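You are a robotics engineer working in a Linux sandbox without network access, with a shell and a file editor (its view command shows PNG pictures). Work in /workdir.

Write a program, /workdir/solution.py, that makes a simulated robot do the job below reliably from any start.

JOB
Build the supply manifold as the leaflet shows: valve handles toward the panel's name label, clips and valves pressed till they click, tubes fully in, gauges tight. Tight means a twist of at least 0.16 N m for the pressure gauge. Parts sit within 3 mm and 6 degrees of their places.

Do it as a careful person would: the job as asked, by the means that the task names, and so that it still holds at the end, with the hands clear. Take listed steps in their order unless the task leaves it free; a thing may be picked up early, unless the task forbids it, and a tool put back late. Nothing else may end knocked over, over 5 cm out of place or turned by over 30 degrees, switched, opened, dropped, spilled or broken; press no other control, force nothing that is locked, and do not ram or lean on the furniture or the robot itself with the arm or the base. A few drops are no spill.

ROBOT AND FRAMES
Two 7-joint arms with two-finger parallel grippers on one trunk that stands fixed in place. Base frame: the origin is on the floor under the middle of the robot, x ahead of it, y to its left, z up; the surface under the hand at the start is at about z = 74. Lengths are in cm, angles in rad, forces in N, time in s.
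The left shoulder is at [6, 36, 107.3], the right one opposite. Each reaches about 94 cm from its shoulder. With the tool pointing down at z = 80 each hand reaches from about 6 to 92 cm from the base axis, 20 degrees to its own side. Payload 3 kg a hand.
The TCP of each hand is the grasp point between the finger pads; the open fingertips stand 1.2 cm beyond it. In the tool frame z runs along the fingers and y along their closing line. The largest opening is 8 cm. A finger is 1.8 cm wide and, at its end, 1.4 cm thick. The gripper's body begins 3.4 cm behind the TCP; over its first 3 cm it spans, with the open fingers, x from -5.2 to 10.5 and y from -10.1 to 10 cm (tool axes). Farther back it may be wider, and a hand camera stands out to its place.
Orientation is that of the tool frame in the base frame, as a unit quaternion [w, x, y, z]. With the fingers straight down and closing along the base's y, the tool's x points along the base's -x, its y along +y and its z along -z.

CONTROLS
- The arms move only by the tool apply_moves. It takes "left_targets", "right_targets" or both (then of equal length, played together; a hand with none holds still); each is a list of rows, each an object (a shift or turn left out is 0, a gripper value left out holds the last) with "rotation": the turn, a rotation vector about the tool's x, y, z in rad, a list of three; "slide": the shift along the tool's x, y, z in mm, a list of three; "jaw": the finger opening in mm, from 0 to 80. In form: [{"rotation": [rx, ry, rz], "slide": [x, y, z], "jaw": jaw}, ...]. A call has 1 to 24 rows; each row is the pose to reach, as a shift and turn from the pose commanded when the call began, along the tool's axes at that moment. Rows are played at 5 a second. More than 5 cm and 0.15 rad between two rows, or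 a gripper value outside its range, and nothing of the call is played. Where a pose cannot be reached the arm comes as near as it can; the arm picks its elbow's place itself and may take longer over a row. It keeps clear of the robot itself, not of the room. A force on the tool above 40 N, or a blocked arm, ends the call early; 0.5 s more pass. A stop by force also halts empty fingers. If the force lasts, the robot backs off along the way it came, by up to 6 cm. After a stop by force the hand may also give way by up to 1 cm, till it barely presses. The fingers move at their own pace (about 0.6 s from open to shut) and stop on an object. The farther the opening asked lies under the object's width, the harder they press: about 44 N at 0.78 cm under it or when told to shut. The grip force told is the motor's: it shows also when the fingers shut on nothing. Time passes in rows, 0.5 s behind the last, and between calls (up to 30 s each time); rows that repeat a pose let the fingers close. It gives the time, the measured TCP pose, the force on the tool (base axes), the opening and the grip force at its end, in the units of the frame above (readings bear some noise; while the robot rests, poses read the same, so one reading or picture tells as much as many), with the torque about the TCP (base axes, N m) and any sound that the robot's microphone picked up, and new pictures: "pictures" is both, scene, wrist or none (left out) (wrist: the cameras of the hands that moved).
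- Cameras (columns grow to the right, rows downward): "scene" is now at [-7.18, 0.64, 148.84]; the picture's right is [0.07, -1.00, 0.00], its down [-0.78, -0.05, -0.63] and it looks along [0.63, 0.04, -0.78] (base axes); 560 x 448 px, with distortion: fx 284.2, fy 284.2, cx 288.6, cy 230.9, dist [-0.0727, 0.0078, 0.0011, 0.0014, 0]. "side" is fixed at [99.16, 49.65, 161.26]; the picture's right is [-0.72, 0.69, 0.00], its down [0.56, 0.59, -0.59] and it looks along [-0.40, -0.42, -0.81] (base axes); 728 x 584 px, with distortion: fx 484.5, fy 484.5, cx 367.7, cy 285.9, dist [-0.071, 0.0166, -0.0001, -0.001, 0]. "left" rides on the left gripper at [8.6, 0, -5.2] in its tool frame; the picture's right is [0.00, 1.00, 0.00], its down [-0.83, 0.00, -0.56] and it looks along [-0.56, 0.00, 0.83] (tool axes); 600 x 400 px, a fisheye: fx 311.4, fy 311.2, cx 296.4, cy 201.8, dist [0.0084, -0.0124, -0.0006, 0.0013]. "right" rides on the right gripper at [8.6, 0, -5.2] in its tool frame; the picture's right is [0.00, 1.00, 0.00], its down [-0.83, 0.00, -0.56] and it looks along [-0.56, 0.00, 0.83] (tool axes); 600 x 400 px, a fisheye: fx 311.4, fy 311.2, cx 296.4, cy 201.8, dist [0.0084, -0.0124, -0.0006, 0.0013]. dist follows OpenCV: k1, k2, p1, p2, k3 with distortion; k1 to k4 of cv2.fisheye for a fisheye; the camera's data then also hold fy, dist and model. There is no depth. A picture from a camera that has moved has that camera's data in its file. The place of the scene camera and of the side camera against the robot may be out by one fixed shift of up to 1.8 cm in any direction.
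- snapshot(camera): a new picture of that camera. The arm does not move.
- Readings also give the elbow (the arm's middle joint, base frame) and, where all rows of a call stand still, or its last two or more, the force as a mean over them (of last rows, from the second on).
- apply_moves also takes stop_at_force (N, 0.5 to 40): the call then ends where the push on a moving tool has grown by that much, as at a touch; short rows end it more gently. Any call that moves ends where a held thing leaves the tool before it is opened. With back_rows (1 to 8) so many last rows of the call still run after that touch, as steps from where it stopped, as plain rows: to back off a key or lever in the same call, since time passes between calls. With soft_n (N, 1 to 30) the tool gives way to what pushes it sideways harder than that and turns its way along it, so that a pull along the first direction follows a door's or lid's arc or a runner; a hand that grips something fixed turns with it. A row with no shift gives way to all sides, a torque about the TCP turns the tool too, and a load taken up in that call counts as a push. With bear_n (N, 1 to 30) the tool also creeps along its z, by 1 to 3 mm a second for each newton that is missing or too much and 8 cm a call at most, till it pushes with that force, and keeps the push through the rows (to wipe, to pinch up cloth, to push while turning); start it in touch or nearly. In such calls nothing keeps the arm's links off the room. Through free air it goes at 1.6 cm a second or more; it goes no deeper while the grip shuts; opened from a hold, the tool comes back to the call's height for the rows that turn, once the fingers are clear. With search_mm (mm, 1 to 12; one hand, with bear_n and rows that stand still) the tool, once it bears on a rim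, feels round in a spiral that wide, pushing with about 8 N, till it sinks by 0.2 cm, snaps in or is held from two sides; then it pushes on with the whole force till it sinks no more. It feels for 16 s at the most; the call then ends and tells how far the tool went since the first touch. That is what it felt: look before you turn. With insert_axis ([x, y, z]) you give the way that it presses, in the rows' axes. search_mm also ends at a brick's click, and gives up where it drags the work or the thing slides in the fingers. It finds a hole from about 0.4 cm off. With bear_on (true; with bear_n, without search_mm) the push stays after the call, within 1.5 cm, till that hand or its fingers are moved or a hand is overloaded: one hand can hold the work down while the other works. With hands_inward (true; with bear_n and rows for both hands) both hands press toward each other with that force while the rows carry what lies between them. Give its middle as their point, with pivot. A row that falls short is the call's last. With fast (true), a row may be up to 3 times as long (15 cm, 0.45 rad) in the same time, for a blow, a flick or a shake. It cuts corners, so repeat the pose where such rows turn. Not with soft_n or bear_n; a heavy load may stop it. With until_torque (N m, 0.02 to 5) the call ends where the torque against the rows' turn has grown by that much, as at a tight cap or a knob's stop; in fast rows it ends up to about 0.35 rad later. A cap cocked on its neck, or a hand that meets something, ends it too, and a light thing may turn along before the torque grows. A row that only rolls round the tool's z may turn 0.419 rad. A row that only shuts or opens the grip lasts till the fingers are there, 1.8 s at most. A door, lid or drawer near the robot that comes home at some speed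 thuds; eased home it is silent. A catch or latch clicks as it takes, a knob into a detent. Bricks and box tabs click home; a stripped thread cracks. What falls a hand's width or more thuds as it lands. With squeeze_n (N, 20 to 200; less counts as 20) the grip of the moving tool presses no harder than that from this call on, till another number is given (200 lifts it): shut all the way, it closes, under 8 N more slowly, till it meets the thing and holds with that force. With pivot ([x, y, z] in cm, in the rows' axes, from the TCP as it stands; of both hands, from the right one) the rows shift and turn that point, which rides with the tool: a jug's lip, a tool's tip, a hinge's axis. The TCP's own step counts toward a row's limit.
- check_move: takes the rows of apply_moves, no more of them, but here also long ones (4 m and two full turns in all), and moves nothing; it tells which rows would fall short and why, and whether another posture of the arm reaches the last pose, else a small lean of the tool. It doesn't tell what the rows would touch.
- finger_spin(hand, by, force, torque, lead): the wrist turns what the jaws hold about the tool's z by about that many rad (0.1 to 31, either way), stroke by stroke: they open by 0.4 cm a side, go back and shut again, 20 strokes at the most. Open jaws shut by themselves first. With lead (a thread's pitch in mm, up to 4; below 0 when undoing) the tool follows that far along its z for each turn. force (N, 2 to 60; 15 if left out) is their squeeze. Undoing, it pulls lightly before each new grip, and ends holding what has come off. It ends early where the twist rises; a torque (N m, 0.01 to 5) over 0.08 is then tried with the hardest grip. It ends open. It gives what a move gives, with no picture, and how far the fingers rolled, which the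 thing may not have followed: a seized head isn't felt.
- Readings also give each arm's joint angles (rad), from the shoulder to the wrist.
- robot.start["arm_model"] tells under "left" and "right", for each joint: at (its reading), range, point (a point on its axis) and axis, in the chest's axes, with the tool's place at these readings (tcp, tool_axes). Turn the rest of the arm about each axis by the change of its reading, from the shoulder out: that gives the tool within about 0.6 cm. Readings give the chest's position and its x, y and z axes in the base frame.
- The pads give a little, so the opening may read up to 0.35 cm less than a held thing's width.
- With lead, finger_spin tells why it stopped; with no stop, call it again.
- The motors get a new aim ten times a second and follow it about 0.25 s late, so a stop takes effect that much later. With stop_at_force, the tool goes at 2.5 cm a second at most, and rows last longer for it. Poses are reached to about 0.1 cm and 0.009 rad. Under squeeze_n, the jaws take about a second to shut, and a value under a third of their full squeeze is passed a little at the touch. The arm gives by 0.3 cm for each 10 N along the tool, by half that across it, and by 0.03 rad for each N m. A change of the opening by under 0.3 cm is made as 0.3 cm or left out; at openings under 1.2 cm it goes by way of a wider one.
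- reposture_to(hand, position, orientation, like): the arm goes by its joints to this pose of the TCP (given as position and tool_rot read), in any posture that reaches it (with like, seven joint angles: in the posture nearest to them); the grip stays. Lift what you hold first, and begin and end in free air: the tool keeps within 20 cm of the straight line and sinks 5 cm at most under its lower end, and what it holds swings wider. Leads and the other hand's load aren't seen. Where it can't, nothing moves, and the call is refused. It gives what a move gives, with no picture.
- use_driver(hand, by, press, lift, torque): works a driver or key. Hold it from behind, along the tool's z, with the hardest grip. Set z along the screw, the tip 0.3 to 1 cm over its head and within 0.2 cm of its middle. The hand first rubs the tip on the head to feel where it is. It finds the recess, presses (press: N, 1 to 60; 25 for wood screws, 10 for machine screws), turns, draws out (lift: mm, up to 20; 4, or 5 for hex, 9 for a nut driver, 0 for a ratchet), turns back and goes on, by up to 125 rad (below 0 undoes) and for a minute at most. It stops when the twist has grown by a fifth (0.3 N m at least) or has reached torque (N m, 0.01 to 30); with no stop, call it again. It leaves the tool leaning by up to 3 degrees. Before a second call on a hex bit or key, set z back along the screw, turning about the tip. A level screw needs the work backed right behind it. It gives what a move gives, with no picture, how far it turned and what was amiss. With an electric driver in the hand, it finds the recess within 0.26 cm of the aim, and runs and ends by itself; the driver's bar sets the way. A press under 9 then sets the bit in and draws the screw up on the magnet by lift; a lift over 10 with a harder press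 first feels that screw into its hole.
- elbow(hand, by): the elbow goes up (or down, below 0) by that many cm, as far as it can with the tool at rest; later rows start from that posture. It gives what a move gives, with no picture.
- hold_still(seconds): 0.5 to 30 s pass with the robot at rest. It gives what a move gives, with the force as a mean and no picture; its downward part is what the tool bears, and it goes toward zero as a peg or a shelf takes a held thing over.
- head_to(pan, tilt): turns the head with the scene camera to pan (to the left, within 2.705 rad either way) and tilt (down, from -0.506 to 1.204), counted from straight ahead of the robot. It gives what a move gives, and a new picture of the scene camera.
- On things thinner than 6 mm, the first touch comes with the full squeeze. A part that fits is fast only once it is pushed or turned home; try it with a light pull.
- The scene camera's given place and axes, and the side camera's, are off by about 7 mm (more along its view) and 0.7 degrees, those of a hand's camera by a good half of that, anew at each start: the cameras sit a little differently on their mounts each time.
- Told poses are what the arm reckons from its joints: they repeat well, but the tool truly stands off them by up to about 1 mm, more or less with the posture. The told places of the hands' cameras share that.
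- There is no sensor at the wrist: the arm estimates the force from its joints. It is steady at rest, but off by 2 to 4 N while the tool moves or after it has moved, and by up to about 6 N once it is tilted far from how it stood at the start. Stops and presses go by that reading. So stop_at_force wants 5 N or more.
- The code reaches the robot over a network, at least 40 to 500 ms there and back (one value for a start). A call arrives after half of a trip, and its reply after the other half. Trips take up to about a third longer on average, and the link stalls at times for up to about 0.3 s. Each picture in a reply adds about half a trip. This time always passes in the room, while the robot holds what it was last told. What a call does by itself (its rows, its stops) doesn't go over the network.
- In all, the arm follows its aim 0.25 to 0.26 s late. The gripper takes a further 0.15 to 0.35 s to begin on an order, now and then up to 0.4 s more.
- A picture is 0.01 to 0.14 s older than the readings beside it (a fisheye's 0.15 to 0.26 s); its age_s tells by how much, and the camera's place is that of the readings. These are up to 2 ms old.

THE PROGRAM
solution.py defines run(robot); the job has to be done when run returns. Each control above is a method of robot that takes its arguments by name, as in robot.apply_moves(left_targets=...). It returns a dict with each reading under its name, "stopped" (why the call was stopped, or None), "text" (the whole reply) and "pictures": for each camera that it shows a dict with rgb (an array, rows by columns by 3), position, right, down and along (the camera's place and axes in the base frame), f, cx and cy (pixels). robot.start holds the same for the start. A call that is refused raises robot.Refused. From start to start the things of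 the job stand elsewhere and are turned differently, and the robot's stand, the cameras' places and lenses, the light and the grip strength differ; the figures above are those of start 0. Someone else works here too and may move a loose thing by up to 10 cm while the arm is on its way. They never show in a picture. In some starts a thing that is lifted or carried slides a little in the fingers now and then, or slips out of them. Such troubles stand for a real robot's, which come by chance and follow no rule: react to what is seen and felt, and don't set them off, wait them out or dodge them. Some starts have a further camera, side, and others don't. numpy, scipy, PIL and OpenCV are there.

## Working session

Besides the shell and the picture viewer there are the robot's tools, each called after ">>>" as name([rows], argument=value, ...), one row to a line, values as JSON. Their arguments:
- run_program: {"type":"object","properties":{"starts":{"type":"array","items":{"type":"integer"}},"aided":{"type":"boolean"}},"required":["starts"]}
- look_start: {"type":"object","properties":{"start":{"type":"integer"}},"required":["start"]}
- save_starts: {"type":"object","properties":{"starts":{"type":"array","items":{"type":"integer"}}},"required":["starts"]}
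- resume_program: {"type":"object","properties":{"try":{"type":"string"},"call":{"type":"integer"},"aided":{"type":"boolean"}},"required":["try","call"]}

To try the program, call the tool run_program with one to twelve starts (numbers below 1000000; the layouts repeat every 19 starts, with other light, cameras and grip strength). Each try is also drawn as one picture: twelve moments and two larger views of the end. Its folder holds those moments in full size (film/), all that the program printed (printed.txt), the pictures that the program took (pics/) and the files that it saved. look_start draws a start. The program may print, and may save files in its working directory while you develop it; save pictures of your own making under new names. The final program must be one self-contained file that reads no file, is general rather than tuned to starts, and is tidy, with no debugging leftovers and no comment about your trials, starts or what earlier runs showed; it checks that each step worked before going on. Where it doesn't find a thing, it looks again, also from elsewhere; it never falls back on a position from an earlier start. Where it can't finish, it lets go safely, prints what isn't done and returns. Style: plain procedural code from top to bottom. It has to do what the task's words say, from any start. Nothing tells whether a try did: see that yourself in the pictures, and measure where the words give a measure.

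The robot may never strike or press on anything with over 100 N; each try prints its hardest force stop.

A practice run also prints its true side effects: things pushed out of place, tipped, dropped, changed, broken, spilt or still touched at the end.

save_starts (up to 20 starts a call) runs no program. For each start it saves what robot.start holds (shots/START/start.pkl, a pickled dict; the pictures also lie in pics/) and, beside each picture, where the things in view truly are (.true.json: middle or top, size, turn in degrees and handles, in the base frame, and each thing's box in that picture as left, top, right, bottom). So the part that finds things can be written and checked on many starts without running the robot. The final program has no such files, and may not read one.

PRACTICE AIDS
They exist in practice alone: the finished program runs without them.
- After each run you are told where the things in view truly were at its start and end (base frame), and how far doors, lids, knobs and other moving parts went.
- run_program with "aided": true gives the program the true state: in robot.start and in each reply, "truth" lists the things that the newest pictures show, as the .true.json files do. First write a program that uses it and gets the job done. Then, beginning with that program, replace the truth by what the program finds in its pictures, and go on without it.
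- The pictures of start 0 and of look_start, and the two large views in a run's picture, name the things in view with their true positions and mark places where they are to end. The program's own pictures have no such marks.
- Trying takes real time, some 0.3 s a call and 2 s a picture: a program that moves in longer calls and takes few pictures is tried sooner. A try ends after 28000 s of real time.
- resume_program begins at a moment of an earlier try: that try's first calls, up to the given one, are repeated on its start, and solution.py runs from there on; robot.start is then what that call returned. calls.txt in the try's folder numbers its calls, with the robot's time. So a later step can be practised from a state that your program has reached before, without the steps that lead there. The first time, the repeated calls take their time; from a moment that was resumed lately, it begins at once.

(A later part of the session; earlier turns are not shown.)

>>> run_program(starts=[608,609,610,611,612,613,614,615,616,617,618,619], aided=true)

```text
start 608: the program ran to its end; ended at 2151 s after 984 calls; force stops 0; side effects: none; picture: runs/030_start608/film.png
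truly, at the start (base frame, cm): manifold panel middle [55.8, -1.1, 77.4], turned 20.0 degrees; red ended header middle [67.4, 47.7, 75.5], turned -2.0 degrees; red tube middle [46.5, 27.0, 78.6], turned -90.0 degrees; red tube middle [53.5, 27.0, 78.6], turned -90.0 degrees; red tube middle [60.5, 27.0, 78.6], turned -90.0 degrees; blue ended header middle [57.0, -41.8, 77.5], turned 0.0 degrees; blue tube middle [46.5, -29.0, 78.6], turned -90.0 degrees; blue tube middle [53.5, -29.0, 78.6], turned -90.0 degrees; blue tube middle [60.5, -29.0, 78.6], turned -90.0 degrees; red handled valve middle [46.9, 42.5, 76.1], turned -149.0 degrees; red handled valve middle [73.0, 35.6, 75.4], turned 150.0 degrees; red handled valve middle [65.4, 31.5, 76.2], turned 22.0 degrees; pressure gauge middle [48.7, 21.0, 77.0], turned -16.0 degrees; bracket clip middle [73.4, 23.9, 75.1], turned 155.0 degrees; bracket clip middle [64.7, 23.7, 75.5], turned -170.0 degrees; blue handled valve middle [40.3, -20.0, 75.2], turned 150.0 degrees
truly, at the end (base frame, cm): manifold panel middle [55.8, -1.1, 77.4], turned 20.0 degrees; red ended header middle [54.1, 3.5, 79.4], turned 20.0 degrees; red tube middle [46.1, 0.7, 88.0], turned 164.0 degrees; red tube middle [51.2, 2.5, 88.0], turned -63.0 degrees; red tube middle [56.3, 4.3, 88.0], turned -112.0 degrees; blue ended header middle [57.0, -4.7, 79.4], turned 20.0 degrees; blue tube middle [49.1, -7.6, 88.0], turned 132.0 degrees; blue tube middle [54.2, -5.8, 88.0], turned 148.0 degrees; blue tube middle [59.3, -4.0, 88.0], turned 44.0 degrees; red handled valve middle [56.6, 3.7, 83.2], turned 19.0 degrees; red handled valve middle [46.4, 0.1, 83.2], turned 20.0 degrees; red handled valve middle [51.5, 1.9, 83.2], turned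 20.0 degrees; pressure gauge middle [64.6, -2.1, 82.3], turned -70.0 degrees; bracket clip middle [45.6, -8.8, 80.4], turned -160.0 degrees; bracket clip middle [65.6, 7.7, 80.4], turned -160.0 degrees; blue handled valve middle [49.3, -8.2, 83.3], turned 20.0 degrees
Setback: the right hand did not get to its aim (stopped in row 3 (left hand): the held thing left the tool; the commanded pose is now the measured one)
Setback: the right hand did not get to its aim (stopped in row 7 (right hand): the held thing left the tool; the commanded pose is now the measured one)
Setback: the tube did not go in
Setback: the right hand did not get to its aim (stopped in row 5 (right hand): the force on the tool changed by as much as was asked; the commanded pose now lies on the row's line, as far along as the tool got)
Setback: the right hand did not get to its aim (it fell short)
The manifold is built.
clock 2150.7 cpu 272 MB 385

start 609: the program ran to its end; ended at 1843 s after 905 calls; force stops 0; side effects: none; picture: runs/030_start609/film.png
truly, at the start (base frame, cm): manifold panel middle [56.9, -2.8, 77.4], turned 5.0 degrees; red ended header middle [55.2, 42.8, 77.5], turned 148.0 degrees; red tube middle [46.3, 29.8, 78.6], turned -103.0 degrees; red tube middle [53.1, 28.2, 78.6], turned -103.0 degrees; red tube middle [59.9, 26.6, 78.6], turned -103.0 degrees; blue ended header middle [54.1, -42.9, 77.5], turned -8.0 degrees; blue tube middle [45.4, -28.7, 78.6], turned -98.0 degrees; blue tube middle [52.4, -29.7, 78.6], turned -98.0 degrees; blue tube middle [59.3, -30.7, 78.6], turned -98.0 degrees; red handled valve middle [42.2, 36.5, 75.4], turned -116.0 degrees; red handled valve middle [43.9, 21.9, 75.8], turned -87.0 degrees;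 red handled valve middle [57.2, 20.6, 76.1], turned 1.0 degrees; pressure gauge middle [63.0, 30.7, 77.0], turned 76.0 degrees; bracket clip middle [72.3, 30.4, 75.5], turned -147.0 degrees; bracket clip middle [64.3, 19.5, 75.5], turned -27.0 degrees; blue handled valve middle [49.6, -23.1, 76.1], turned -19.0 degrees
truly, at the end (base frame, cm): manifold panel middle [56.9, -2.9, 77.4], turned 5.0 degrees; red ended header middle [56.4, 2.1, 79.4], turned 5.0 degrees; red tube middle [48.0, 1.4, 88.0], turned 122.0 degrees; red tube middle [53.4, 1.9, 88.0], turned 46.0 degrees; red tube middle [58.7, 2.3, 88.0], turned -43.0 degrees; blue ended header middle [57.2, -6.6, 79.4], turned 5.0 degrees; blue tube middle [54.1, -6.9, 88.0], turned -87.0 degrees; blue tube middle [59.5, -6.4, 88.0], turned -163.0 degrees; blue tube middle [48.8, -7.3, 88.0], turned 5.0 degrees; red handled valve middle [48.1, 0.8, 83.3], turned 5.0 degrees; red handled valve middle [58.8, 1.7, 83.2], turned 5.0 degrees; red handled valve middle [53.4, 1.2, 83.2], turned 4.0 degrees; pressure gauge middle [65.2, -5.9, 82.3], turned 138.0 degrees; bracket clip middle [68.6, 3.2, 80.4], turned -175.0 degrees; bracket clip middle [44.3, 1.1, 80.4], turned -175.0 degrees; blue handled valve middle [54.3, -7.5, 83.3], turned 5.0 degrees
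Setback: the clip does not click, so it has to be turned over
Setback: a gauge is no longer where it was
Setback: the right hand did not get to its aim (stopped in row 5 (right hand): the held thing left the tool; the commanded pose is now the measured one)
The manifold is built.
clock 1842.5 cpu 215 MB 391

start 610: the program ran to its end; ended at 1661 s after 790 calls; force stops 0; side effects: none; picture: runs/030_start610/film.png
truly, at the start (base frame, cm): manifold panel middle [56.7, -6.7, 77.4], turned -87.0 degrees; red ended header middle [55.9, 40.4, 77.0], turned 176.0 degrees; red tube middle [41.0, 21.6, 78.6], turned -89.0 degrees; red tube middle [48.0, 21.7, 78.6], turned -89.0 degrees; red tube middle [55.0, 21.8, 78.6], turned -89.0 degrees; blue ended header middle [52.2, -46.4, 77.5], turned 1.0 degrees; blue tube middle [41.4, -33.8, 78.6], turned -89.0 degrees; blue tube middle [48.4, -33.7, 78.6], turned -89.0 degrees; blue tube middle [55.4, -33.6, 78.6], turned -89.0 degrees; red handled valve middle [36.1, 26.4, 75.8], turned -165.0 degrees; red handled valve middle [58.6, 20.0, 76.1], turned 88.0 degrees; red handled valve middle [55.1, 30.6, 76.1], turned -159.0 degrees; pressure gauge middle [66.0, 19.7, 77.0], turned 115.0 degrees; bracket clip middle [41.0, 14.3, 75.5], turned -120.0 degrees; bracket clip middle [60.2, 14.4, 75.5], turned 85.0 degrees; blue handled valve middle [40.7, -23.0, 75.2], turned 99.0 degrees
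truly, at the end (base frame, cm): manifold panel middle [56.7, -6.7, 77.4], turned -87.0 degrees; red ended header middle [61.6, -6.5, 79.4], turned -87.0 degrees; red tube middle [61.5, -3.5, 88.0], turned 143.0 degrees; red tube middle [61.2, 1.9, 88.0], turned -120.0 degrees; red tube middle [61.8, -8.9, 88.0], turned 177.0 degrees; blue ended header middle [52.8, -6.8, 79.4], turned -87.0 degrees; blue tube middle [52.3, 1.5, 88.0], turned 24.0 degrees; blue tube middle [52.6, -3.9, 88.0], turned -50.0 degrees; blue tube middle [52.9, -9.2, 88.0], turned 129.0 degrees; red handled valve middle [61.1, -9.0, 83.2], turned -87.0 degrees; red handled valve middle [60.5, 1.8, 83.2], turned -88.0 degrees; red handled valve middle [60.8, -3.6, 83.2], turned -87.0 degrees; pressure gauge middle [53.2, -14.8, 82.3], turned -29.0 degrees; bracket clip middle [62.3, -18.6, 80.4], turned -87.0 degrees; bracket clip middle [61.0, 5.7, 80.4], turned 93.0 degrees; blue handled valve middle [51.7, 1.5, 83.3], turned -87.0 degrees
Setback: the valve has shifted in the fingers
Setback: the valve is not gripped in a way that suits its place
The manifold is built.
clock 1660.9 cpu 184 MB 401

start 611: the program ran to its end; ended at 2180 s after 918 calls; force stops 0; side effects: none; picture: runs/030_start611/film.png
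truly, at the start (base frame, cm): manifold panel middle [58.1, 3.0, 77.4], turned -90.0 degrees; red ended header middle [59.7, 47.3, 77.5], turned 8.0 degrees; red tube middle [46.2, 34.7, 78.6], turned -94.0 degrees; red tube middle [53.2, 34.2, 78.6], turned -94.0 degrees; red tube middle [60.2, 33.7, 78.6], turned -94.0 degrees; blue ended header middle [57.0, -36.8, 77.5], turned 0.0 degrees; blue tube middle [46.5, -24.0, 78.6], turned -90.0 degrees; blue tube middle [53.5, -24.0, 78.6], turned -90.0 degrees; blue tube middle [60.5, -24.0, 78.6], turned -90.0 degrees; red handled valve middle [40.7, 34.7, 75.4], turned 16.0 degrees; red handled valve middle [53.0, 40.2, 77.8], turned -94.0 degrees; red handled valve middle [60.0, 39.7, 77.8], turned -94.0 degrees; pressure gauge middle [71.7, 38.1, 77.0], turned 85.0 degrees; bracket clip middle [46.5, 26.0, 75.3], turned 144.0 degrees; bracket clip middle [68.5, 30.1, 75.5], turned 120.0 degrees; blue handled valve middle [42.4, -30.8, 76.1], turned -72.0 degrees
truly, at the end (base frame, cm): manifold panel middle [58.1, 3.0, 77.4], turned -90.0 degrees; red ended header middle [63.1, 3.0, 79.4], turned -90.0 degrees; red tube middle [63.1, 11.4, 88.0], turned -1.0 degrees; red tube middle [63.1, 6.0, 88.0], turned -86.0 degrees; red tube middle [63.1, 0.6, 88.0], turned 154.0 degrees; blue ended header middle [54.3, 3.0, 79.4], turned -90.0 degrees; blue tube middle [54.3, 11.4, 88.0], turned 19.0 degrees; blue tube middle [54.2, 6.0, 88.0], turned -68.0 degrees; blue tube middle [54.3, 0.6, 88.0], turned -135.0 degrees; red handled valve middle [62.4, 11.4, 83.2], turned -90.0 degrees; red handled valve middle [62.5, 6.0, 83.2], turned -89.0 degrees; red handled valve middle [62.5, 0.6, 83.2], turned -90.0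 degrees; pressure gauge middle [54.3, -5.0, 82.3], turned 102.0 degrees; bracket clip middle [54.4, -9.2, 80.4], turned -90.0 degrees; bracket clip middle [63.1, 15.2, 80.4], turned 90.0 degrees; blue handled valve middle [53.6, 11.4, 83.3], turned -89.0 degrees
Setback: a clip is no longer where it was
The manifold is built.
clock 2179.3 cpu 206 MB 402

start 612: the program ran to its end; ended at 1854 s after 950 calls; force stops 0; side effects: none; picture: runs/030_start612/film.png
truly, at the start (base frame, cm): manifold panel middle [67.9, 7.0, 77.4], turned 173.0 degrees; red ended header middle [68.4, 44.5, 77.5], turned -2.0 degrees; red tube middle [57.4, 32.1, 78.6], turned -92.0 degrees; red tube middle [64.4, 31.8, 78.6], turned -92.0 degrees; red tube middle [71.4, 31.6, 78.6], turned -92.0 degrees; blue ended header middle [66.4, -35.9, 77.5], turned 0.0 degrees; blue tube middle [55.8, -23.2, 78.6], turned -90.0 degrees; blue tube middle [62.8, -23.1, 78.6], turned -90.0 degrees; blue tube middle [69.8, -23.1, 78.6], turned -90.0 degrees; red handled valve middle [65.1, 49.7, 75.6], turned 26.0 degrees; red handled valve middle [81.1, 25.7, 76.1], turned 117.0 degrees; red handled valve middle [67.6, 38.8, 76.1], turned 7.0 degrees; pressure gauge middle [76.5, 33.9, 77.0], turned -125.0 degrees; bracket clip middle [59.4, 23.4, 75.4], turned 28.0 degrees; bracket clip middle [52.0, 36.0, 75.3], turned -82.0 degrees; blue handled valve middle [66.0, -14.2, 76.0], turned 77.0 degrees
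truly, at the end (base frame, cm): manifold panel middle [67.9, 7.0, 77.4], turned 173.0 degrees; red ended header middle [67.2, 2.1, 79.4], turned 174.0 degrees; red tube middle [75.5, 1.1, 88.0], turned -178.0 degrees; red tube middle [70.2, 1.7, 88.0], turned -120.0 degrees; red tube middle [64.8, 2.4, 88.0], turned 56.0 degrees; blue ended header middle [68.2, 10.9, 79.4], turned 173.0 degrees; blue tube middle [65.8, 11.1, 88.0], turned -46.0 degrees; blue tube middle [71.2, 10.5, 88.0], turned 136.0 degrees; blue tube middle [76.6, 9.9, 88.0], turned 1.0 degrees; red handled valve middle [75.6, 1.8, 83.2], turned 174.0 degrees; red handled valve middle [70.3, 2.4, 83.2], turned 174.0 degrees; red handled valve middle [64.9, 3.0, 83.2], turned 175.0 degrees; pressure gauge middle [59.3, 3.0, 82.3], turned 176.0 degrees; bracket clip middle [55.2, 3.5, 80.4], turned -7.0 degrees; bracket clip middle [56.2, 12.2, 80.4], turned 174.0 degrees; blue handled valve middle [76.7, 10.6, 83.3], turned 173.0 degrees
Setback: the left hand did not get to its aim (stopped in row 3 (left hand): the held thing left the tool; the commanded pose is now the measured one)
Setback: the right hand did not get to its aim (stopped in row 8 (right hand): the held thing left the tool; the commanded pose is now the measured one)
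Setback: the right hand did not get to its aim (stopped in row 5 (right hand): the held thing left the tool; the commanded pose is now the measured one)
Setback: the left hand did not get to its aim (stopped in row 8 (left hand): the held thing left the tool; the commanded pose is now the measured one)
The manifold is built.
clock 1853.8 cpu 208 MB 396

start 613: the program ran to its end; ended at 1926 s after 802 calls; force stops 0; side effects: none; picture: runs/030_start613/film.png
truly, at the start (base frame, cm): manifold panel middle [67.8, 7.9, 77.4], turned -99.0 degrees; red ended header middle [64.0, 49.1, 77.5], turned 2.0 degrees; red tube middle [54.0, 35.9, 78.6], turned -88.0 degrees; red tube middle [61.0, 36.1, 78.6], turned -88.0 degrees; red tube middle [68.0, 36.4, 78.6], turned -88.0 degrees; blue ended header middle [56.5, -41.4, 77.5], turned -23.0 degrees; blue tube middle [50.7, -25.4, 78.6], turned -85.0 degrees; blue tube middle [57.7, -24.8, 78.6], turned -85.0 degrees; blue tube middle [64.6, -24.2, 78.6], turned -85.0 degrees; red handled valve middle [48.0, 42.7, 75.7], turned 172.0 degrees; red handled valve middle [72.6, 34.6, 76.1], turned -84.0 degrees; red handled valve middle [77.6, 32.8, 76.1], turned 152.0 degrees; pressure gauge middle [72.5, 42.9, 77.0], turned 104.0 degrees; bracket clip middle [66.4, 29.7, 75.5], turned 103.0 degrees; bracket clip middle [48.6, 33.1, 75.3], turned 129.0 degrees; blue handled valve middle [44.7, -30.9, 75.6], turned 132.0 degrees
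truly, at the end (base frame, cm): manifold panel middle [67.8, 7.9, 77.4], turned -99.0 degrees; red ended header middle [72.7, 7.2, 79.4], turned -99.0 degrees; red tube middle [74.0, 15.5, 88.0], turned 179.0 degrees; red tube middle [73.2, 10.2, 88.0], turned -177.0 degrees; red tube middle [72.4, 4.8, 88.0], turned 152.0 degrees; blue ended header middle [64.1, 8.5, 79.4], turned -99.0 degrees; blue tube middle [64.5, 11.5, 88.0], turned -36.0 degrees; blue tube middle [65.3, 16.8, 88.0], turned 138.0 degrees; blue tube middle [63.6, 6.1, 88.0], turned -146.0 degrees; red handled valve middle [71.7, 4.9, 83.2], turned -99.0 degrees; red handled valve middle [73.4, 15.6, 83.2], turned -98.0 degrees; red handled valve middle [72.6, 10.2, 83.2], turned -98.0 degrees; pressure gauge middle [71.5, -0.7, 82.3], turned 50.0 degrees; bracket clip middle [74.7, 19.2, 80.4], turned 81.0 degrees; bracket clip middle [62.2, -3.5, 80.4], turned 81.0 degrees; blue handled valve middle [63.9, 11.6, 83.2], turned -100.0 degrees
The manifold is built.
clock 1925.7 cpu 193 MB 401

start 614: the program ran to its end; ended at 1679 s after 864 calls; force stops 2, the hardest at 56 N; side effects: none; picture: runs/030_start614/film.png
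truly, at the start (base frame, cm): manifold panel middle [51.9, 9.7, 77.4], turned 166.0 degrees; red ended header middle [51.6, 51.4, 77.5], turned -2.0 degrees; red tube middle [40.6, 39.1, 78.6], turned -92.0 degrees; red tube middle [47.6, 38.8, 78.6], turned -92.0 degrees; red tube middle [54.6, 38.5, 78.6], turned -92.0 degrees; blue ended header middle [51.7, -32.3, 77.5], turned 0.0 degrees; blue tube middle [41.1, -19.6, 78.6], turned -90.0 degrees; blue tube middle [48.1, -19.5, 78.6], turned -90.0 degrees; blue tube middle [55.1, -19.5, 78.6], turned -90.0 degrees; red handled valve middle [33.9, 45.0, 75.2], turned -173.0 degrees; red handled valve middle [33.9, 38.8, 75.5], turned 156.0 degrees; red handled valve middle [51.8, 44.4, 76.1], turned 30.0 degrees; pressure gauge middle [63.8, 45.2, 77.0], turned 33.0 degrees; bracket clip middle [43.9, 33.7, 75.5], turned -92.0 degrees; bracket clip middle [56.2, 33.2, 75.5], turned 148.0 degrees; blue handled valve middle [59.3, -25.2, 76.1], turned -76.0 degrees
truly, at the end (base frame, cm): manifold panel middle [51.9, 9.8, 77.4], turned 166.0 degrees; red ended header middle [50.5, 4.9, 79.4], turned 165.0 degrees; red tube middle [53.4, 4.2, 88.0], turned -72.0 degrees; red tube middle [58.6, 2.9, 88.0], turned -66.0 degrees; red tube middle [48.2, 5.6, 88.0], turned -25.0 degrees; blue ended header middle [52.9, 13.5, 79.4], turned 166.0 degrees; blue tube middle [50.5, 14.1, 88.0], turned -20.0 degrees; blue tube middle [55.7, 12.7, 88.0], turned 37.0 degrees; blue tube middle [61.0, 11.3, 88.0], turned -37.0 degrees; red handled valve middle [58.8, 3.5, 83.2], turned 165.0 degrees; red handled valve middle [53.6, 4.8, 83.2], turned 165.0 degrees; red handled valve middle [48.4, 6.2, 83.2], turned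 166.0 degrees; pressure gauge middle [42.8, 7.0, 82.3], turned -158.0 degrees; bracket clip middle [38.8, 7.9, 80.4], turned -14.0 degrees; bracket clip middle [62.4, 1.9, 80.4], turned 165.0 degrees; blue handled valve middle [50.7, 14.7, 83.3], turned 166.0 degrees
Setback: a tube is no longer where it was
The manifold is built.
clock 1678.5 cpu 199 MB 396

start 615: the program ran to its end; ended at 1950 s after 907 calls; force stops 0; side effects: none; picture: runs/030_start615/film.png
truly, at the start (base frame, cm): manifold panel middle [72.0, -12.6, 77.4], turned -88.0 degrees; red ended header middle [67.8, 33.6, 77.5], turned -171.0 degrees; red tube middle [55.7, 17.4, 78.6], turned -82.0 degrees; red tube middle [62.7, 18.4, 78.6], turned -82.0 degrees; red tube middle [69.6, 19.4, 78.6], turned -82.0 degrees; blue ended header middle [62.0, -52.4, 77.5], turned -171.0 degrees; blue tube middle [56.7, -41.0, 78.6], turned -86.0 degrees; blue tube middle [63.7, -40.5, 78.6], turned -86.0 degrees; blue tube middle [70.6, -40.0, 78.6], turned -86.0 degrees; red handled valve middle [51.2, 9.4, 75.4], turned 2.0 degrees; red handled valve middle [58.0, 11.8, 76.1], turned 148.0 degrees; red handled valve middle [49.9, 20.9, 75.4], turned 8.0 degrees; pressure gauge middle [89.7, 15.2, 76.1], turned -8.0 degrees; bracket clip middle [64.5, 12.7, 75.5], turned -18.0 degrees; bracket clip middle [76.2, 19.0, 75.5], turned 87.0 degrees; blue handled valve middle [53.4, -35.9, 76.1], turned -150.0 degrees
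truly, at the end (base frame, cm): manifold panel middle [72.0, -12.7, 77.4], turned -88.0 degrees; red ended header middle [76.9, -12.4, 79.4], turned -88.0 degrees; red tube middle [77.0, -14.8, 88.0], turned -60.0 degrees; red tube middle [76.8, -9.4, 88.0], turned 152.0 degrees; red tube middle [76.6, -4.0, 88.0], turned -48.0 degrees; blue ended header middle [68.2, -12.9, 79.4], turned -88.0 degrees; blue tube middle [67.8, -4.7, 88.0], turned -72.0 degrees; blue tube middle [68.0, -9.9, 88.0], turned -3.0 degrees; blue tube middle [68.2, -15.3, 88.0], turned -138.0 degrees; red handled valve middle [76.2, -9.4, 83.2], turned -88.0 degrees; red handled valve middle [76.4, -14.8, 83.3], turned -89.0 degrees; red handled valve middle [76.0, -4.0, 83.2], turned -89.0 degrees; pressure gauge middle [68.5, -20.9, 82.3], turned 39.0 degrees; bracket clip middle [67.7, -0.6, 80.4], turned -88.0 degrees; bracket clip middle [68.7, -25.0, 80.4], turned 92.0 degrees; blue handled valve middle [67.2, -4.6, 83.3], turned -88.0 degrees
The manifold is built.
clock 1950.0 cpu 179 MB 397

start 616: the program ran to its end; ended at 1489 s after 709 calls; force stops 1, the hardest at 40 N; side effects: none; picture: runs/030_start616/film.png
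truly, at the start (base frame, cm): manifold panel middle [57.3, -7.1, 77.4], turned 1.0 degrees; red ended header middle [52.8, 28.6, 77.5], turned -9.0 degrees; red tube middle [45.5, 17.3, 78.6], turned -97.0 degrees; red tube middle [52.5, 16.4, 78.6], turned -97.0 degrees; red tube middle [59.4, 15.6, 78.6], turned -97.0 degrees; blue ended header middle [57.0, -51.8, 77.5], turned 0.0 degrees; blue tube middle [46.5, -39.0, 78.6], turned -90.0 degrees; blue tube middle [53.5, -39.0, 78.6], turned -90.0 degrees; blue tube middle [60.5, -39.0, 78.6], turned -90.0 degrees; red handled valve middle [41.7, 12.0, 76.1], turned 163.0 degrees; red handled valve middle [52.5, 22.5, 77.8], turned -97.0 degrees; red handled valve middle [59.5, 21.6, 77.8], turned -97.0 degrees; pressure gauge middle [65.5, 21.4, 77.0], turned -102.0 degrees; bracket clip middle [52.5, 6.5, 74.9], turned 86.0 degrees; bracket clip middle [65.7, 11.2, 75.5], turned 27.0 degrees; blue handled valve middle [40.9, -40.6, 75.4], turned -3.0 degrees
truly, at the end (base frame, cm): manifold panel middle [57.3, -7.2, 77.4], turned 1.0 degrees; red ended header middle [57.2, -2.1, 79.4], turned 1.0 degrees; red tube middle [48.8, -2.3, 88.0], turned 151.0 degrees; red tube middle [59.6, -2.1, 88.0], turned -18.0 degrees; red tube middle [54.2, -2.3, 88.0], turned 37.0 degrees; blue ended header middle [57.3, -11.0, 79.4], turned 1.0 degrees; blue tube middle [47.9, 39.3, 74.8], turned -124.0 degrees; blue tube middle [63.2, 17.2, 75.7], turned -145.0 degrees; blue tube middle [51.4, 13.0, 78.6], turned -138.0 degrees; red handled valve middle [48.8, -3.0, 83.3], turned 1.0 degrees; red handled valve middle [54.2, -2.9, 83.3], turned 1.0 degrees; red handled valve middle [59.6, -2.7, 83.3], turned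 2.0 degrees; pressure gauge middle [65.3, -10.8, 82.3], turned 149.0 degrees; bracket clip middle [69.6, -10.7, 80.4], turned 1.0 degrees; bracket clip middle [45.0, -2.4, 80.4], turned 1.0 degrees; blue handled valve middle [40.9, -40.6, 75.4], turned 7.0 degrees
Setback: no clear way for the right hand
Setback: no clear way for the right hand
Setback: the valve is not gripped in a way that suits its place
Setback: the valve is not gripped in a way that suits its place
Setback: the valve is not gripped in a way that suits its place
Setback: there is no place to set the valve down
Setback: there is no place to set the valve down
Setback: there is no place to set the valve down
Setback: there is no place to set the valve down
Setback: there is no place to set the valve down
Setback: there is no place to set the valve down
Setback: there is no place to set the valve down
Setback: there is no place to set the valve down
Setback: there is no place to set the valve down
Setback: there is no place to set the valve down
Setback: there is no place to set the valve down
Setback: there is no place to set the valve down
Setback: there is no place to set the valve down
Setback: there is no place to set the valve down
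Setback: there is no place to set the valve down
Setback: there is no place to set the valve down
Not mounted: blue valve, blue valve, blue tube, blue tube, blue tube
clock 1489.2 cpu 224 MB 401

start 617: the program ran to its end; ended at 2171 s after 990 calls; force stops 0; side effects: none; picture: runs/030_start617/film.png
truly, at the start (base frame, cm): manifold panel middle [68.5, -12.5, 77.4], turned -89.0 degrees; red ended header middle [69.1, 29.2, 77.5], turned -1.0 degrees; red tube middle [58.3, 16.7, 78.6], turned -91.0 degrees; red tube middle [65.3, 16.5, 78.6], turned -91.0 degrees; red tube middle [72.3, 16.3, 78.6], turned -91.0 degrees; blue ended header middle [67.0, -51.8, 77.5], turned 0.0 degrees; blue tube middle [56.5, -39.0, 78.6], turned -90.0 degrees; blue tube middle [63.5, -39.0, 78.6], turned -90.0 degrees; blue tube middle [70.5, -39.0, 78.6], turned -90.0 degrees; red handled valve middle [51.5, 16.2, 75.2], turned 173.0 degrees; red handled valve middle [64.8, 22.5, 77.8], turned -91.0 degrees; red handled valve middle [75.4, 22.6, 76.2], turned 161.0 degrees; pressure gauge middle [81.3, 15.6, 77.0], turned 155.0 degrees; bracket clip middle [64.9, 9.4, 75.5], turned 162.0 degrees; bracket clip middle [75.0, 7.3, 75.0], turned 88.0 degrees; blue handled valve middle [50.2, -45.9, 75.6], turned -124.0 degrees
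truly, at the end (base frame, cm): manifold panel middle [68.5, -12.5, 77.4], turned -89.0 degrees; red ended header middle [73.4, -12.5, 79.4], turned -89.0 degrees; red tube middle [73.4, -14.9, 88.0], turned 92.0 degrees; red tube middle [73.4, -9.5, 88.0], turned 7.0 degrees; red tube middle [73.3, -4.1, 88.0], turned -68.0 degrees; blue ended header middle [64.6, -12.5, 79.4], turned -89.0 degrees; blue tube middle [64.6, -9.5, 88.0], turned -38.0 degrees; blue tube middle [64.5, -4.1, 88.0], turned 52.0 degrees; blue tube middle [64.6, -14.9, 88.0], turned 2.0 degrees; red handled valve middle [72.7, -4.1, 83.3], turned -88.0 degrees; red handled valve middle [72.8, -14.9, 83.2], turned -89.0 degrees; red handled valve middle [72.8, -9.5, 83.2], turned -90.0 degrees; pressure gauge middle [73.6, -20.5, 82.3], turned 14.0 degrees; bracket clip middle [73.7, -24.6, 80.4], turned 91.0 degrees; bracket clip middle [73.3, -0.2, 80.4], turned 91.0 degrees; blue handled valve middle [64.0, -14.9, 83.3], turned -89.0 degrees
Setback: the left hand did not get to its aim (stopped in row 13 (left hand): the force on the tool changed by as much as was asked; the commanded pose now lies on the row's line, as far along as the tool got)
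Setback: the valve does not click, so it has to be turned over
Setback: the right hand did not get to its aim (stopped in row 10 (right hand): the force on the tool changed by as much as was asked; the commanded pose now lies on the row's line, as far along as the tool got)
The manifold is built.
clock 2171.1 cpu 257 MB 398

start 618: the program ran to its end; ended at 2027 s after 948 calls; force stops 0; side effects: none; picture: runs/030_start618/film.png
truly, at the start (base frame, cm): manifold panel middle [56.4, 1.7, 77.4], turned 173.0 degrees; red ended header middle [56.0, 39.9, 77.5], turned 2.0 degrees; red tube middle [45.9, 26.9, 78.6], turned -88.0 degrees; red tube middle [52.9, 27.0, 78.6], turned -88.0 degrees; red tube middle [59.9, 27.2, 78.6], turned -88.0 degrees; blue ended header middle [57.0, -41.8, 77.5], turned 0.0 degrees; blue tube middle [46.5, -29.0, 78.6], turned -90.0 degrees; blue tube middle [53.5, -29.0, 78.6], turned -90.0 degrees; blue tube middle [60.5, -29.0, 78.6], turned -90.0 degrees; red handled valve middle [64.2, 18.5, 75.8], turned -101.0 degrees; red handled valve middle [61.9, 33.2, 76.3], turned 122.0 degrees; red handled valve middle [62.7, 45.8, 75.2], turned 82.0 degrees; pressure gauge middle [67.1, 26.5, 77.0], turned 83.0 degrees; bracket clip middle [53.0, 18.2, 75.3], turned 126.0 degrees; bracket clip middle [73.4, 30.8, 74.6], turned 9.0 degrees; blue handled valve middle [60.7, -24.6, 76.1], turned -57.0 degrees
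truly, at the end (base frame, cm): manifold panel middle [56.4, 1.7, 77.4], turned 173.0 degrees; red ended header middle [55.7, -3.2, 79.4], turned 173.0 degrees; red tube middle [64.1, -4.3, 88.0], turned -6.0 degrees; red tube middle [58.7, -3.6, 88.0], turned 132.0 degrees; red tube middle [53.3, -2.9, 88.0], turned 122.0 degrees; blue ended header middle [56.8, 5.5, 79.4], turned 173.0 degrees; blue tube middle [65.1, 4.6, 88.0], turned 43.0 degrees; blue tube middle [59.7, 5.2, 88.0], turned -75.0 degrees; blue tube middle [54.4, 5.8, 88.0], turned -2.0 degrees; red handled valve middle [53.4, -2.3, 83.2], turned 173.0 degrees; red handled valve middle [64.1, -3.6, 83.2], turned 174.0 degrees; red handled valve middle [58.8, -2.9, 83.3], turned 172.0 degrees; pressure gauge middle [47.8, -2.3, 82.3], turned -86.0 degrees; bracket clip middle [69.0, 4.0, 80.4], turned 173.0 degrees; bracket clip middle [67.9, -4.7, 80.4], turned 173.0 degrees; blue handled valve middle [54.5, 6.4, 83.3], turned 173.0 degrees
Setback: no clear way for the left hand
Setback: the right hand did not get to its aim (stopped in row 10 (right hand): the force on the tool changed by as much as was asked; the commanded pose now lies on the row's line, as far along as the tool got)
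Setback: the valve does not click, so it has to be turned over
Setback: the valve does not click, so it has to be turned over
The manifold is built.
clock 2027.1 cpu 209 MB 408

start 619: the program ran to its end; ended at 1833 s after 817 calls; force stops 0; side effects: none; picture: runs/030_start619/film.png
truly, at the start (base frame, cm): manifold panel middle [56.9, 1.1, 77.4], turned -14.0 degrees; red ended header middle [60.2, 43.5, 77.5], turned 5.0 degrees; red tube middle [46.5, 26.6, 78.6], turned -86.0 degrees; red tube middle [53.5, 27.1, 78.6], turned -86.0 degrees; red tube middle [60.5, 27.6, 78.6], turned -86.0 degrees; blue ended header middle [57.4, -42.6, 77.5], turned 3.0 degrees; blue tube middle [46.3, -30.3, 78.6], turned -87.0 degrees; blue tube middle [53.3, -30.0, 78.6], turned -87.0 degrees; blue tube middle [60.3, -29.6, 78.6], turned -87.0 degrees; red handled valve middle [55.0, 34.9, 76.3], turned 167.0 degrees; red handled valve middle [49.8, 17.9, 75.8], turned -69.0 degrees; red handled valve middle [69.7, 25.7, 76.1], turned -132.0 degrees; pressure gauge middle [71.1, 34.5, 77.0], turned 26.0 degrees; bracket clip middle [42.9, 21.7, 75.5], turned 126.0 degrees; bracket clip middle [62.0, 35.9, 75.5], turned 23.0 degrees; blue handled valve middle [40.9, -36.6, 75.4], turned -16.0 degrees
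truly, at the end (base frame, cm): manifold panel middle [56.8, 1.1, 77.4], turned -14.0 degrees; red ended header middle [57.9, 6.0, 79.4], turned -14.0 degrees; red tube middle [49.7, 8.0, 88.0], turned -115.0 degrees; red tube middle [54.9, 6.7, 88.0], turned -169.0 degrees; red tube middle [60.2, 5.4, 88.0], turned 165.0 degrees; blue ended header middle [56.0, -2.6, 79.4], turned -14.0 degrees; blue tube middle [47.8, -0.7, 88.0], turned -64.0 degrees; blue tube middle [53.0, -1.9, 88.0], turned 70.0 degrees; blue tube middle [58.3, -3.2, 88.0], turned -64.0 degrees; red handled valve middle [54.8, 6.1, 83.2], turned -14.0 degrees; red handled valve middle [49.6, 7.4, 83.3], turned -14.0 degrees; red handled valve middle [60.1, 4.8, 83.3], turned -13.0 degrees; pressure gauge middle [65.6, 4.1, 82.3], turned -71.0 degrees; bracket clip middle [67.7, -5.4, 80.4], turned -14.0 degrees; bracket clip middle [46.1, 8.9, 80.4], turned -14.0 degrees; blue handled valve middle [47.6, -1.2, 83.3], turned -14.0 degrees
Setback: the right hand did not get to its aim (stopped in row 10 (right hand): the held thing left the tool; the commanded pose is now the measured one)
The manifold is built.
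clock 1832.5 cpu 178 MB 395
```

```bash
cd /workdir; grep -v '^  #' runs/030_start616/log.txt | awk '/mount: DONE valve/{n++} n>=4' | cut -c1-330 | head -50
```

```text
mount: DONE valve off seat [0. 0. 0.] r[0. 0. 0.] in panel [ 2.28 -3.85  9.28] r[0. 0. 0.] t=1307.6
== checkpoint 624
plan_step: 7.5s cost 10.6 tube at [ 60.48 -38.95  78.63] r[ -0.1  -0.1 172.8] right w1.58 grasp [-0.  -0.   0.7] r[-166.3  -68.9   -0. ] lean 0 way None mounting False goal [51.5  13.   78.68] r[ -0.    0.  -52.2]
astray: t0.86/46 t0.70/49 v0.78/58 | [ 0.02 -0.04  0.01] r[-0.   0.1  0. ]
astray: t0.87/71 t0.75/76 v0.81/34 | [ 0.03  0.08 -0.  ] r[-0.  0.  0.]
fit_held: tube sup 0.83 moved in tool [-0.    0.02  0.05] r[ 0.1 -0.5 -0. ] now [ 60.59 -38.83  82.59] r[ -0.8  -0.2 173.1] T[err [-0.17  0.08  0.11] dyaw -94 tilt 1/1 z 82.7]
leave_edge: 23 from edge, went [0. 0. 0.]
pick: DONE
fit_held: tube sup 0.96 moved in tool [ 0.06  0.02 -0.04] r[ 0.1 -0.2  0. ] now [51.46 12.97 82.69] r[  0.1  -0.4 -52.6] T[err [-0.05  0.07  0.11] dyaw 86 tilt 0/0 z 82.8]
astray: t0.84/72 | [-0.16  0.02  0.03] r[ 0.1 -0.3 -0. ]
set_down: DONE
== checkpoint 643
plan_step: 5.8s cost 11.3 tube at [ 53.47 -38.94  78.65] r[ -0.1  -0.2 129.6] right w1.58 grasp [-0.   0.   3.4] r[127.3 127.3  -0. ] lean 0 way None mounting False goal [65.  14.5 78.7] r[  -0.     0.  -140.4]
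astray: t0.95/41 v0.69/48 v0.59/39 | [ 0.04  0.   -0.  ] r[-0.1  0.1 -0. ]
astray: t0.93/64 v0.70/34 v0.70/56 | [-0.01  0.01 -0.01] r[0.1 0.  0. ]
fit_held: tube sup 0.93 moved in tool [-0.09  0.05  0.06] r[0.4 0.3 0. ] now [ 53.58 -38.89  82.66] r[ -0.5   0.4 129.4] T[err [-0.13  0.04  0.04] dyaw -141 tilt 1/0 z 82.7]
leave_edge: 26 from edge, went [10.8  0.  -0. ]
pick: DONE
fit_held: tube sup 0.95 moved in tool [-0.01 -0.01  0.02] r[-0.   0.3  0. ] now [65.08 14.45 82.59] r[  -0.2   -0.1 -140.5] T[err [-0.09  0.03  0.01] dyaw -20 tilt 0/0 z 82.6]
astray: t0.83/63 | [-0.07  0.02  0.05] r[ 0.2 -0.3  0. ]
set_down: DONE
== checkpoint 661
plan_step: 4.3s cost 12.1 valve at [ 65.4  -29.7   75.69] r[ 97.7  -1.9 110.4] right w5.92 grasp [ 0.61  0.35 -0.  ] r[-52.4 -90.7  90.7] lean 15 way ('[-0.11 -0.11  3.06] r[-151.2  -62.6  -40.5]', 1.3) mounting True goal [ 54.22 -11.02  83.36] r[-0.  -0.   1.1]
astray: v0.80/83 | [0.01 0.06 0.04] r[-2.2  1.3 -1.3]
astray: v0.85/111 | [-0.04  0.02 -0.04] r[0.3 1.2 0.9]
fit_held: valve sup 0.85 moved in tool [-0.14  0.06  0.03] r[-0.3 -0.4  0.7] now [ 65.42 -29.46  79.7 ] r[ 98.9  -0.5 106.9] T?
leave_edge: 27 from edge, went [0. 0. 0.]
pick: DONE
handover right [67.67  9.75 96.12] r[ -33.1  -53.6 -103.1] take [-0.25 -0.43  2.39] r[-128.7  -74.3  -53.3] 2.598755026585673 1.4262308
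fit_held: valve sup 0.83 moved in tool [ 0.05 -0.02  0.03] r[ 0.6 -0.3  0.4] now [67.75  9.7  96.01] r[ -33.7  -52.7 -103.3] T?
fit_held: valve sup 0.42 moved in tool [-0.11 -0.05 -0.19] r[ -1.1 -20.9  -1.4] now [67.06 10.26 95.33] r[ -36.6  -29.4 -113.7] DOUBT T?
hand_over: DONE
!! bring_within_grasp: the valve is not gripped in a way that suits its place
!! advance: the valve is not gripped in a way that suits its place
== checkpoint 687
!! bring_within_grasp: the valve is not gripped in a way that suits its place
!! advance: the valve is not gripped in a way that suits its place
== checkpoint 688
!! bring_within_grasp: the valve is not gripped in a way that suits its place
!! advance: the valve is not gripped in a way that suits its place
== checkpoint 689
!! get_rid_of_load: there is no place to set the valve down
!! advance: there is no place to set the valve down
== checkpoint 690
!! get_rid_of_load: there is no place to set the valve down
!! advance: there is no place to set the valve down
== checkpoint 691
!! get_rid_of_load: there is no place to set the valve down
!! advance: there is no place to set the valve down
== checkpoint 692
```

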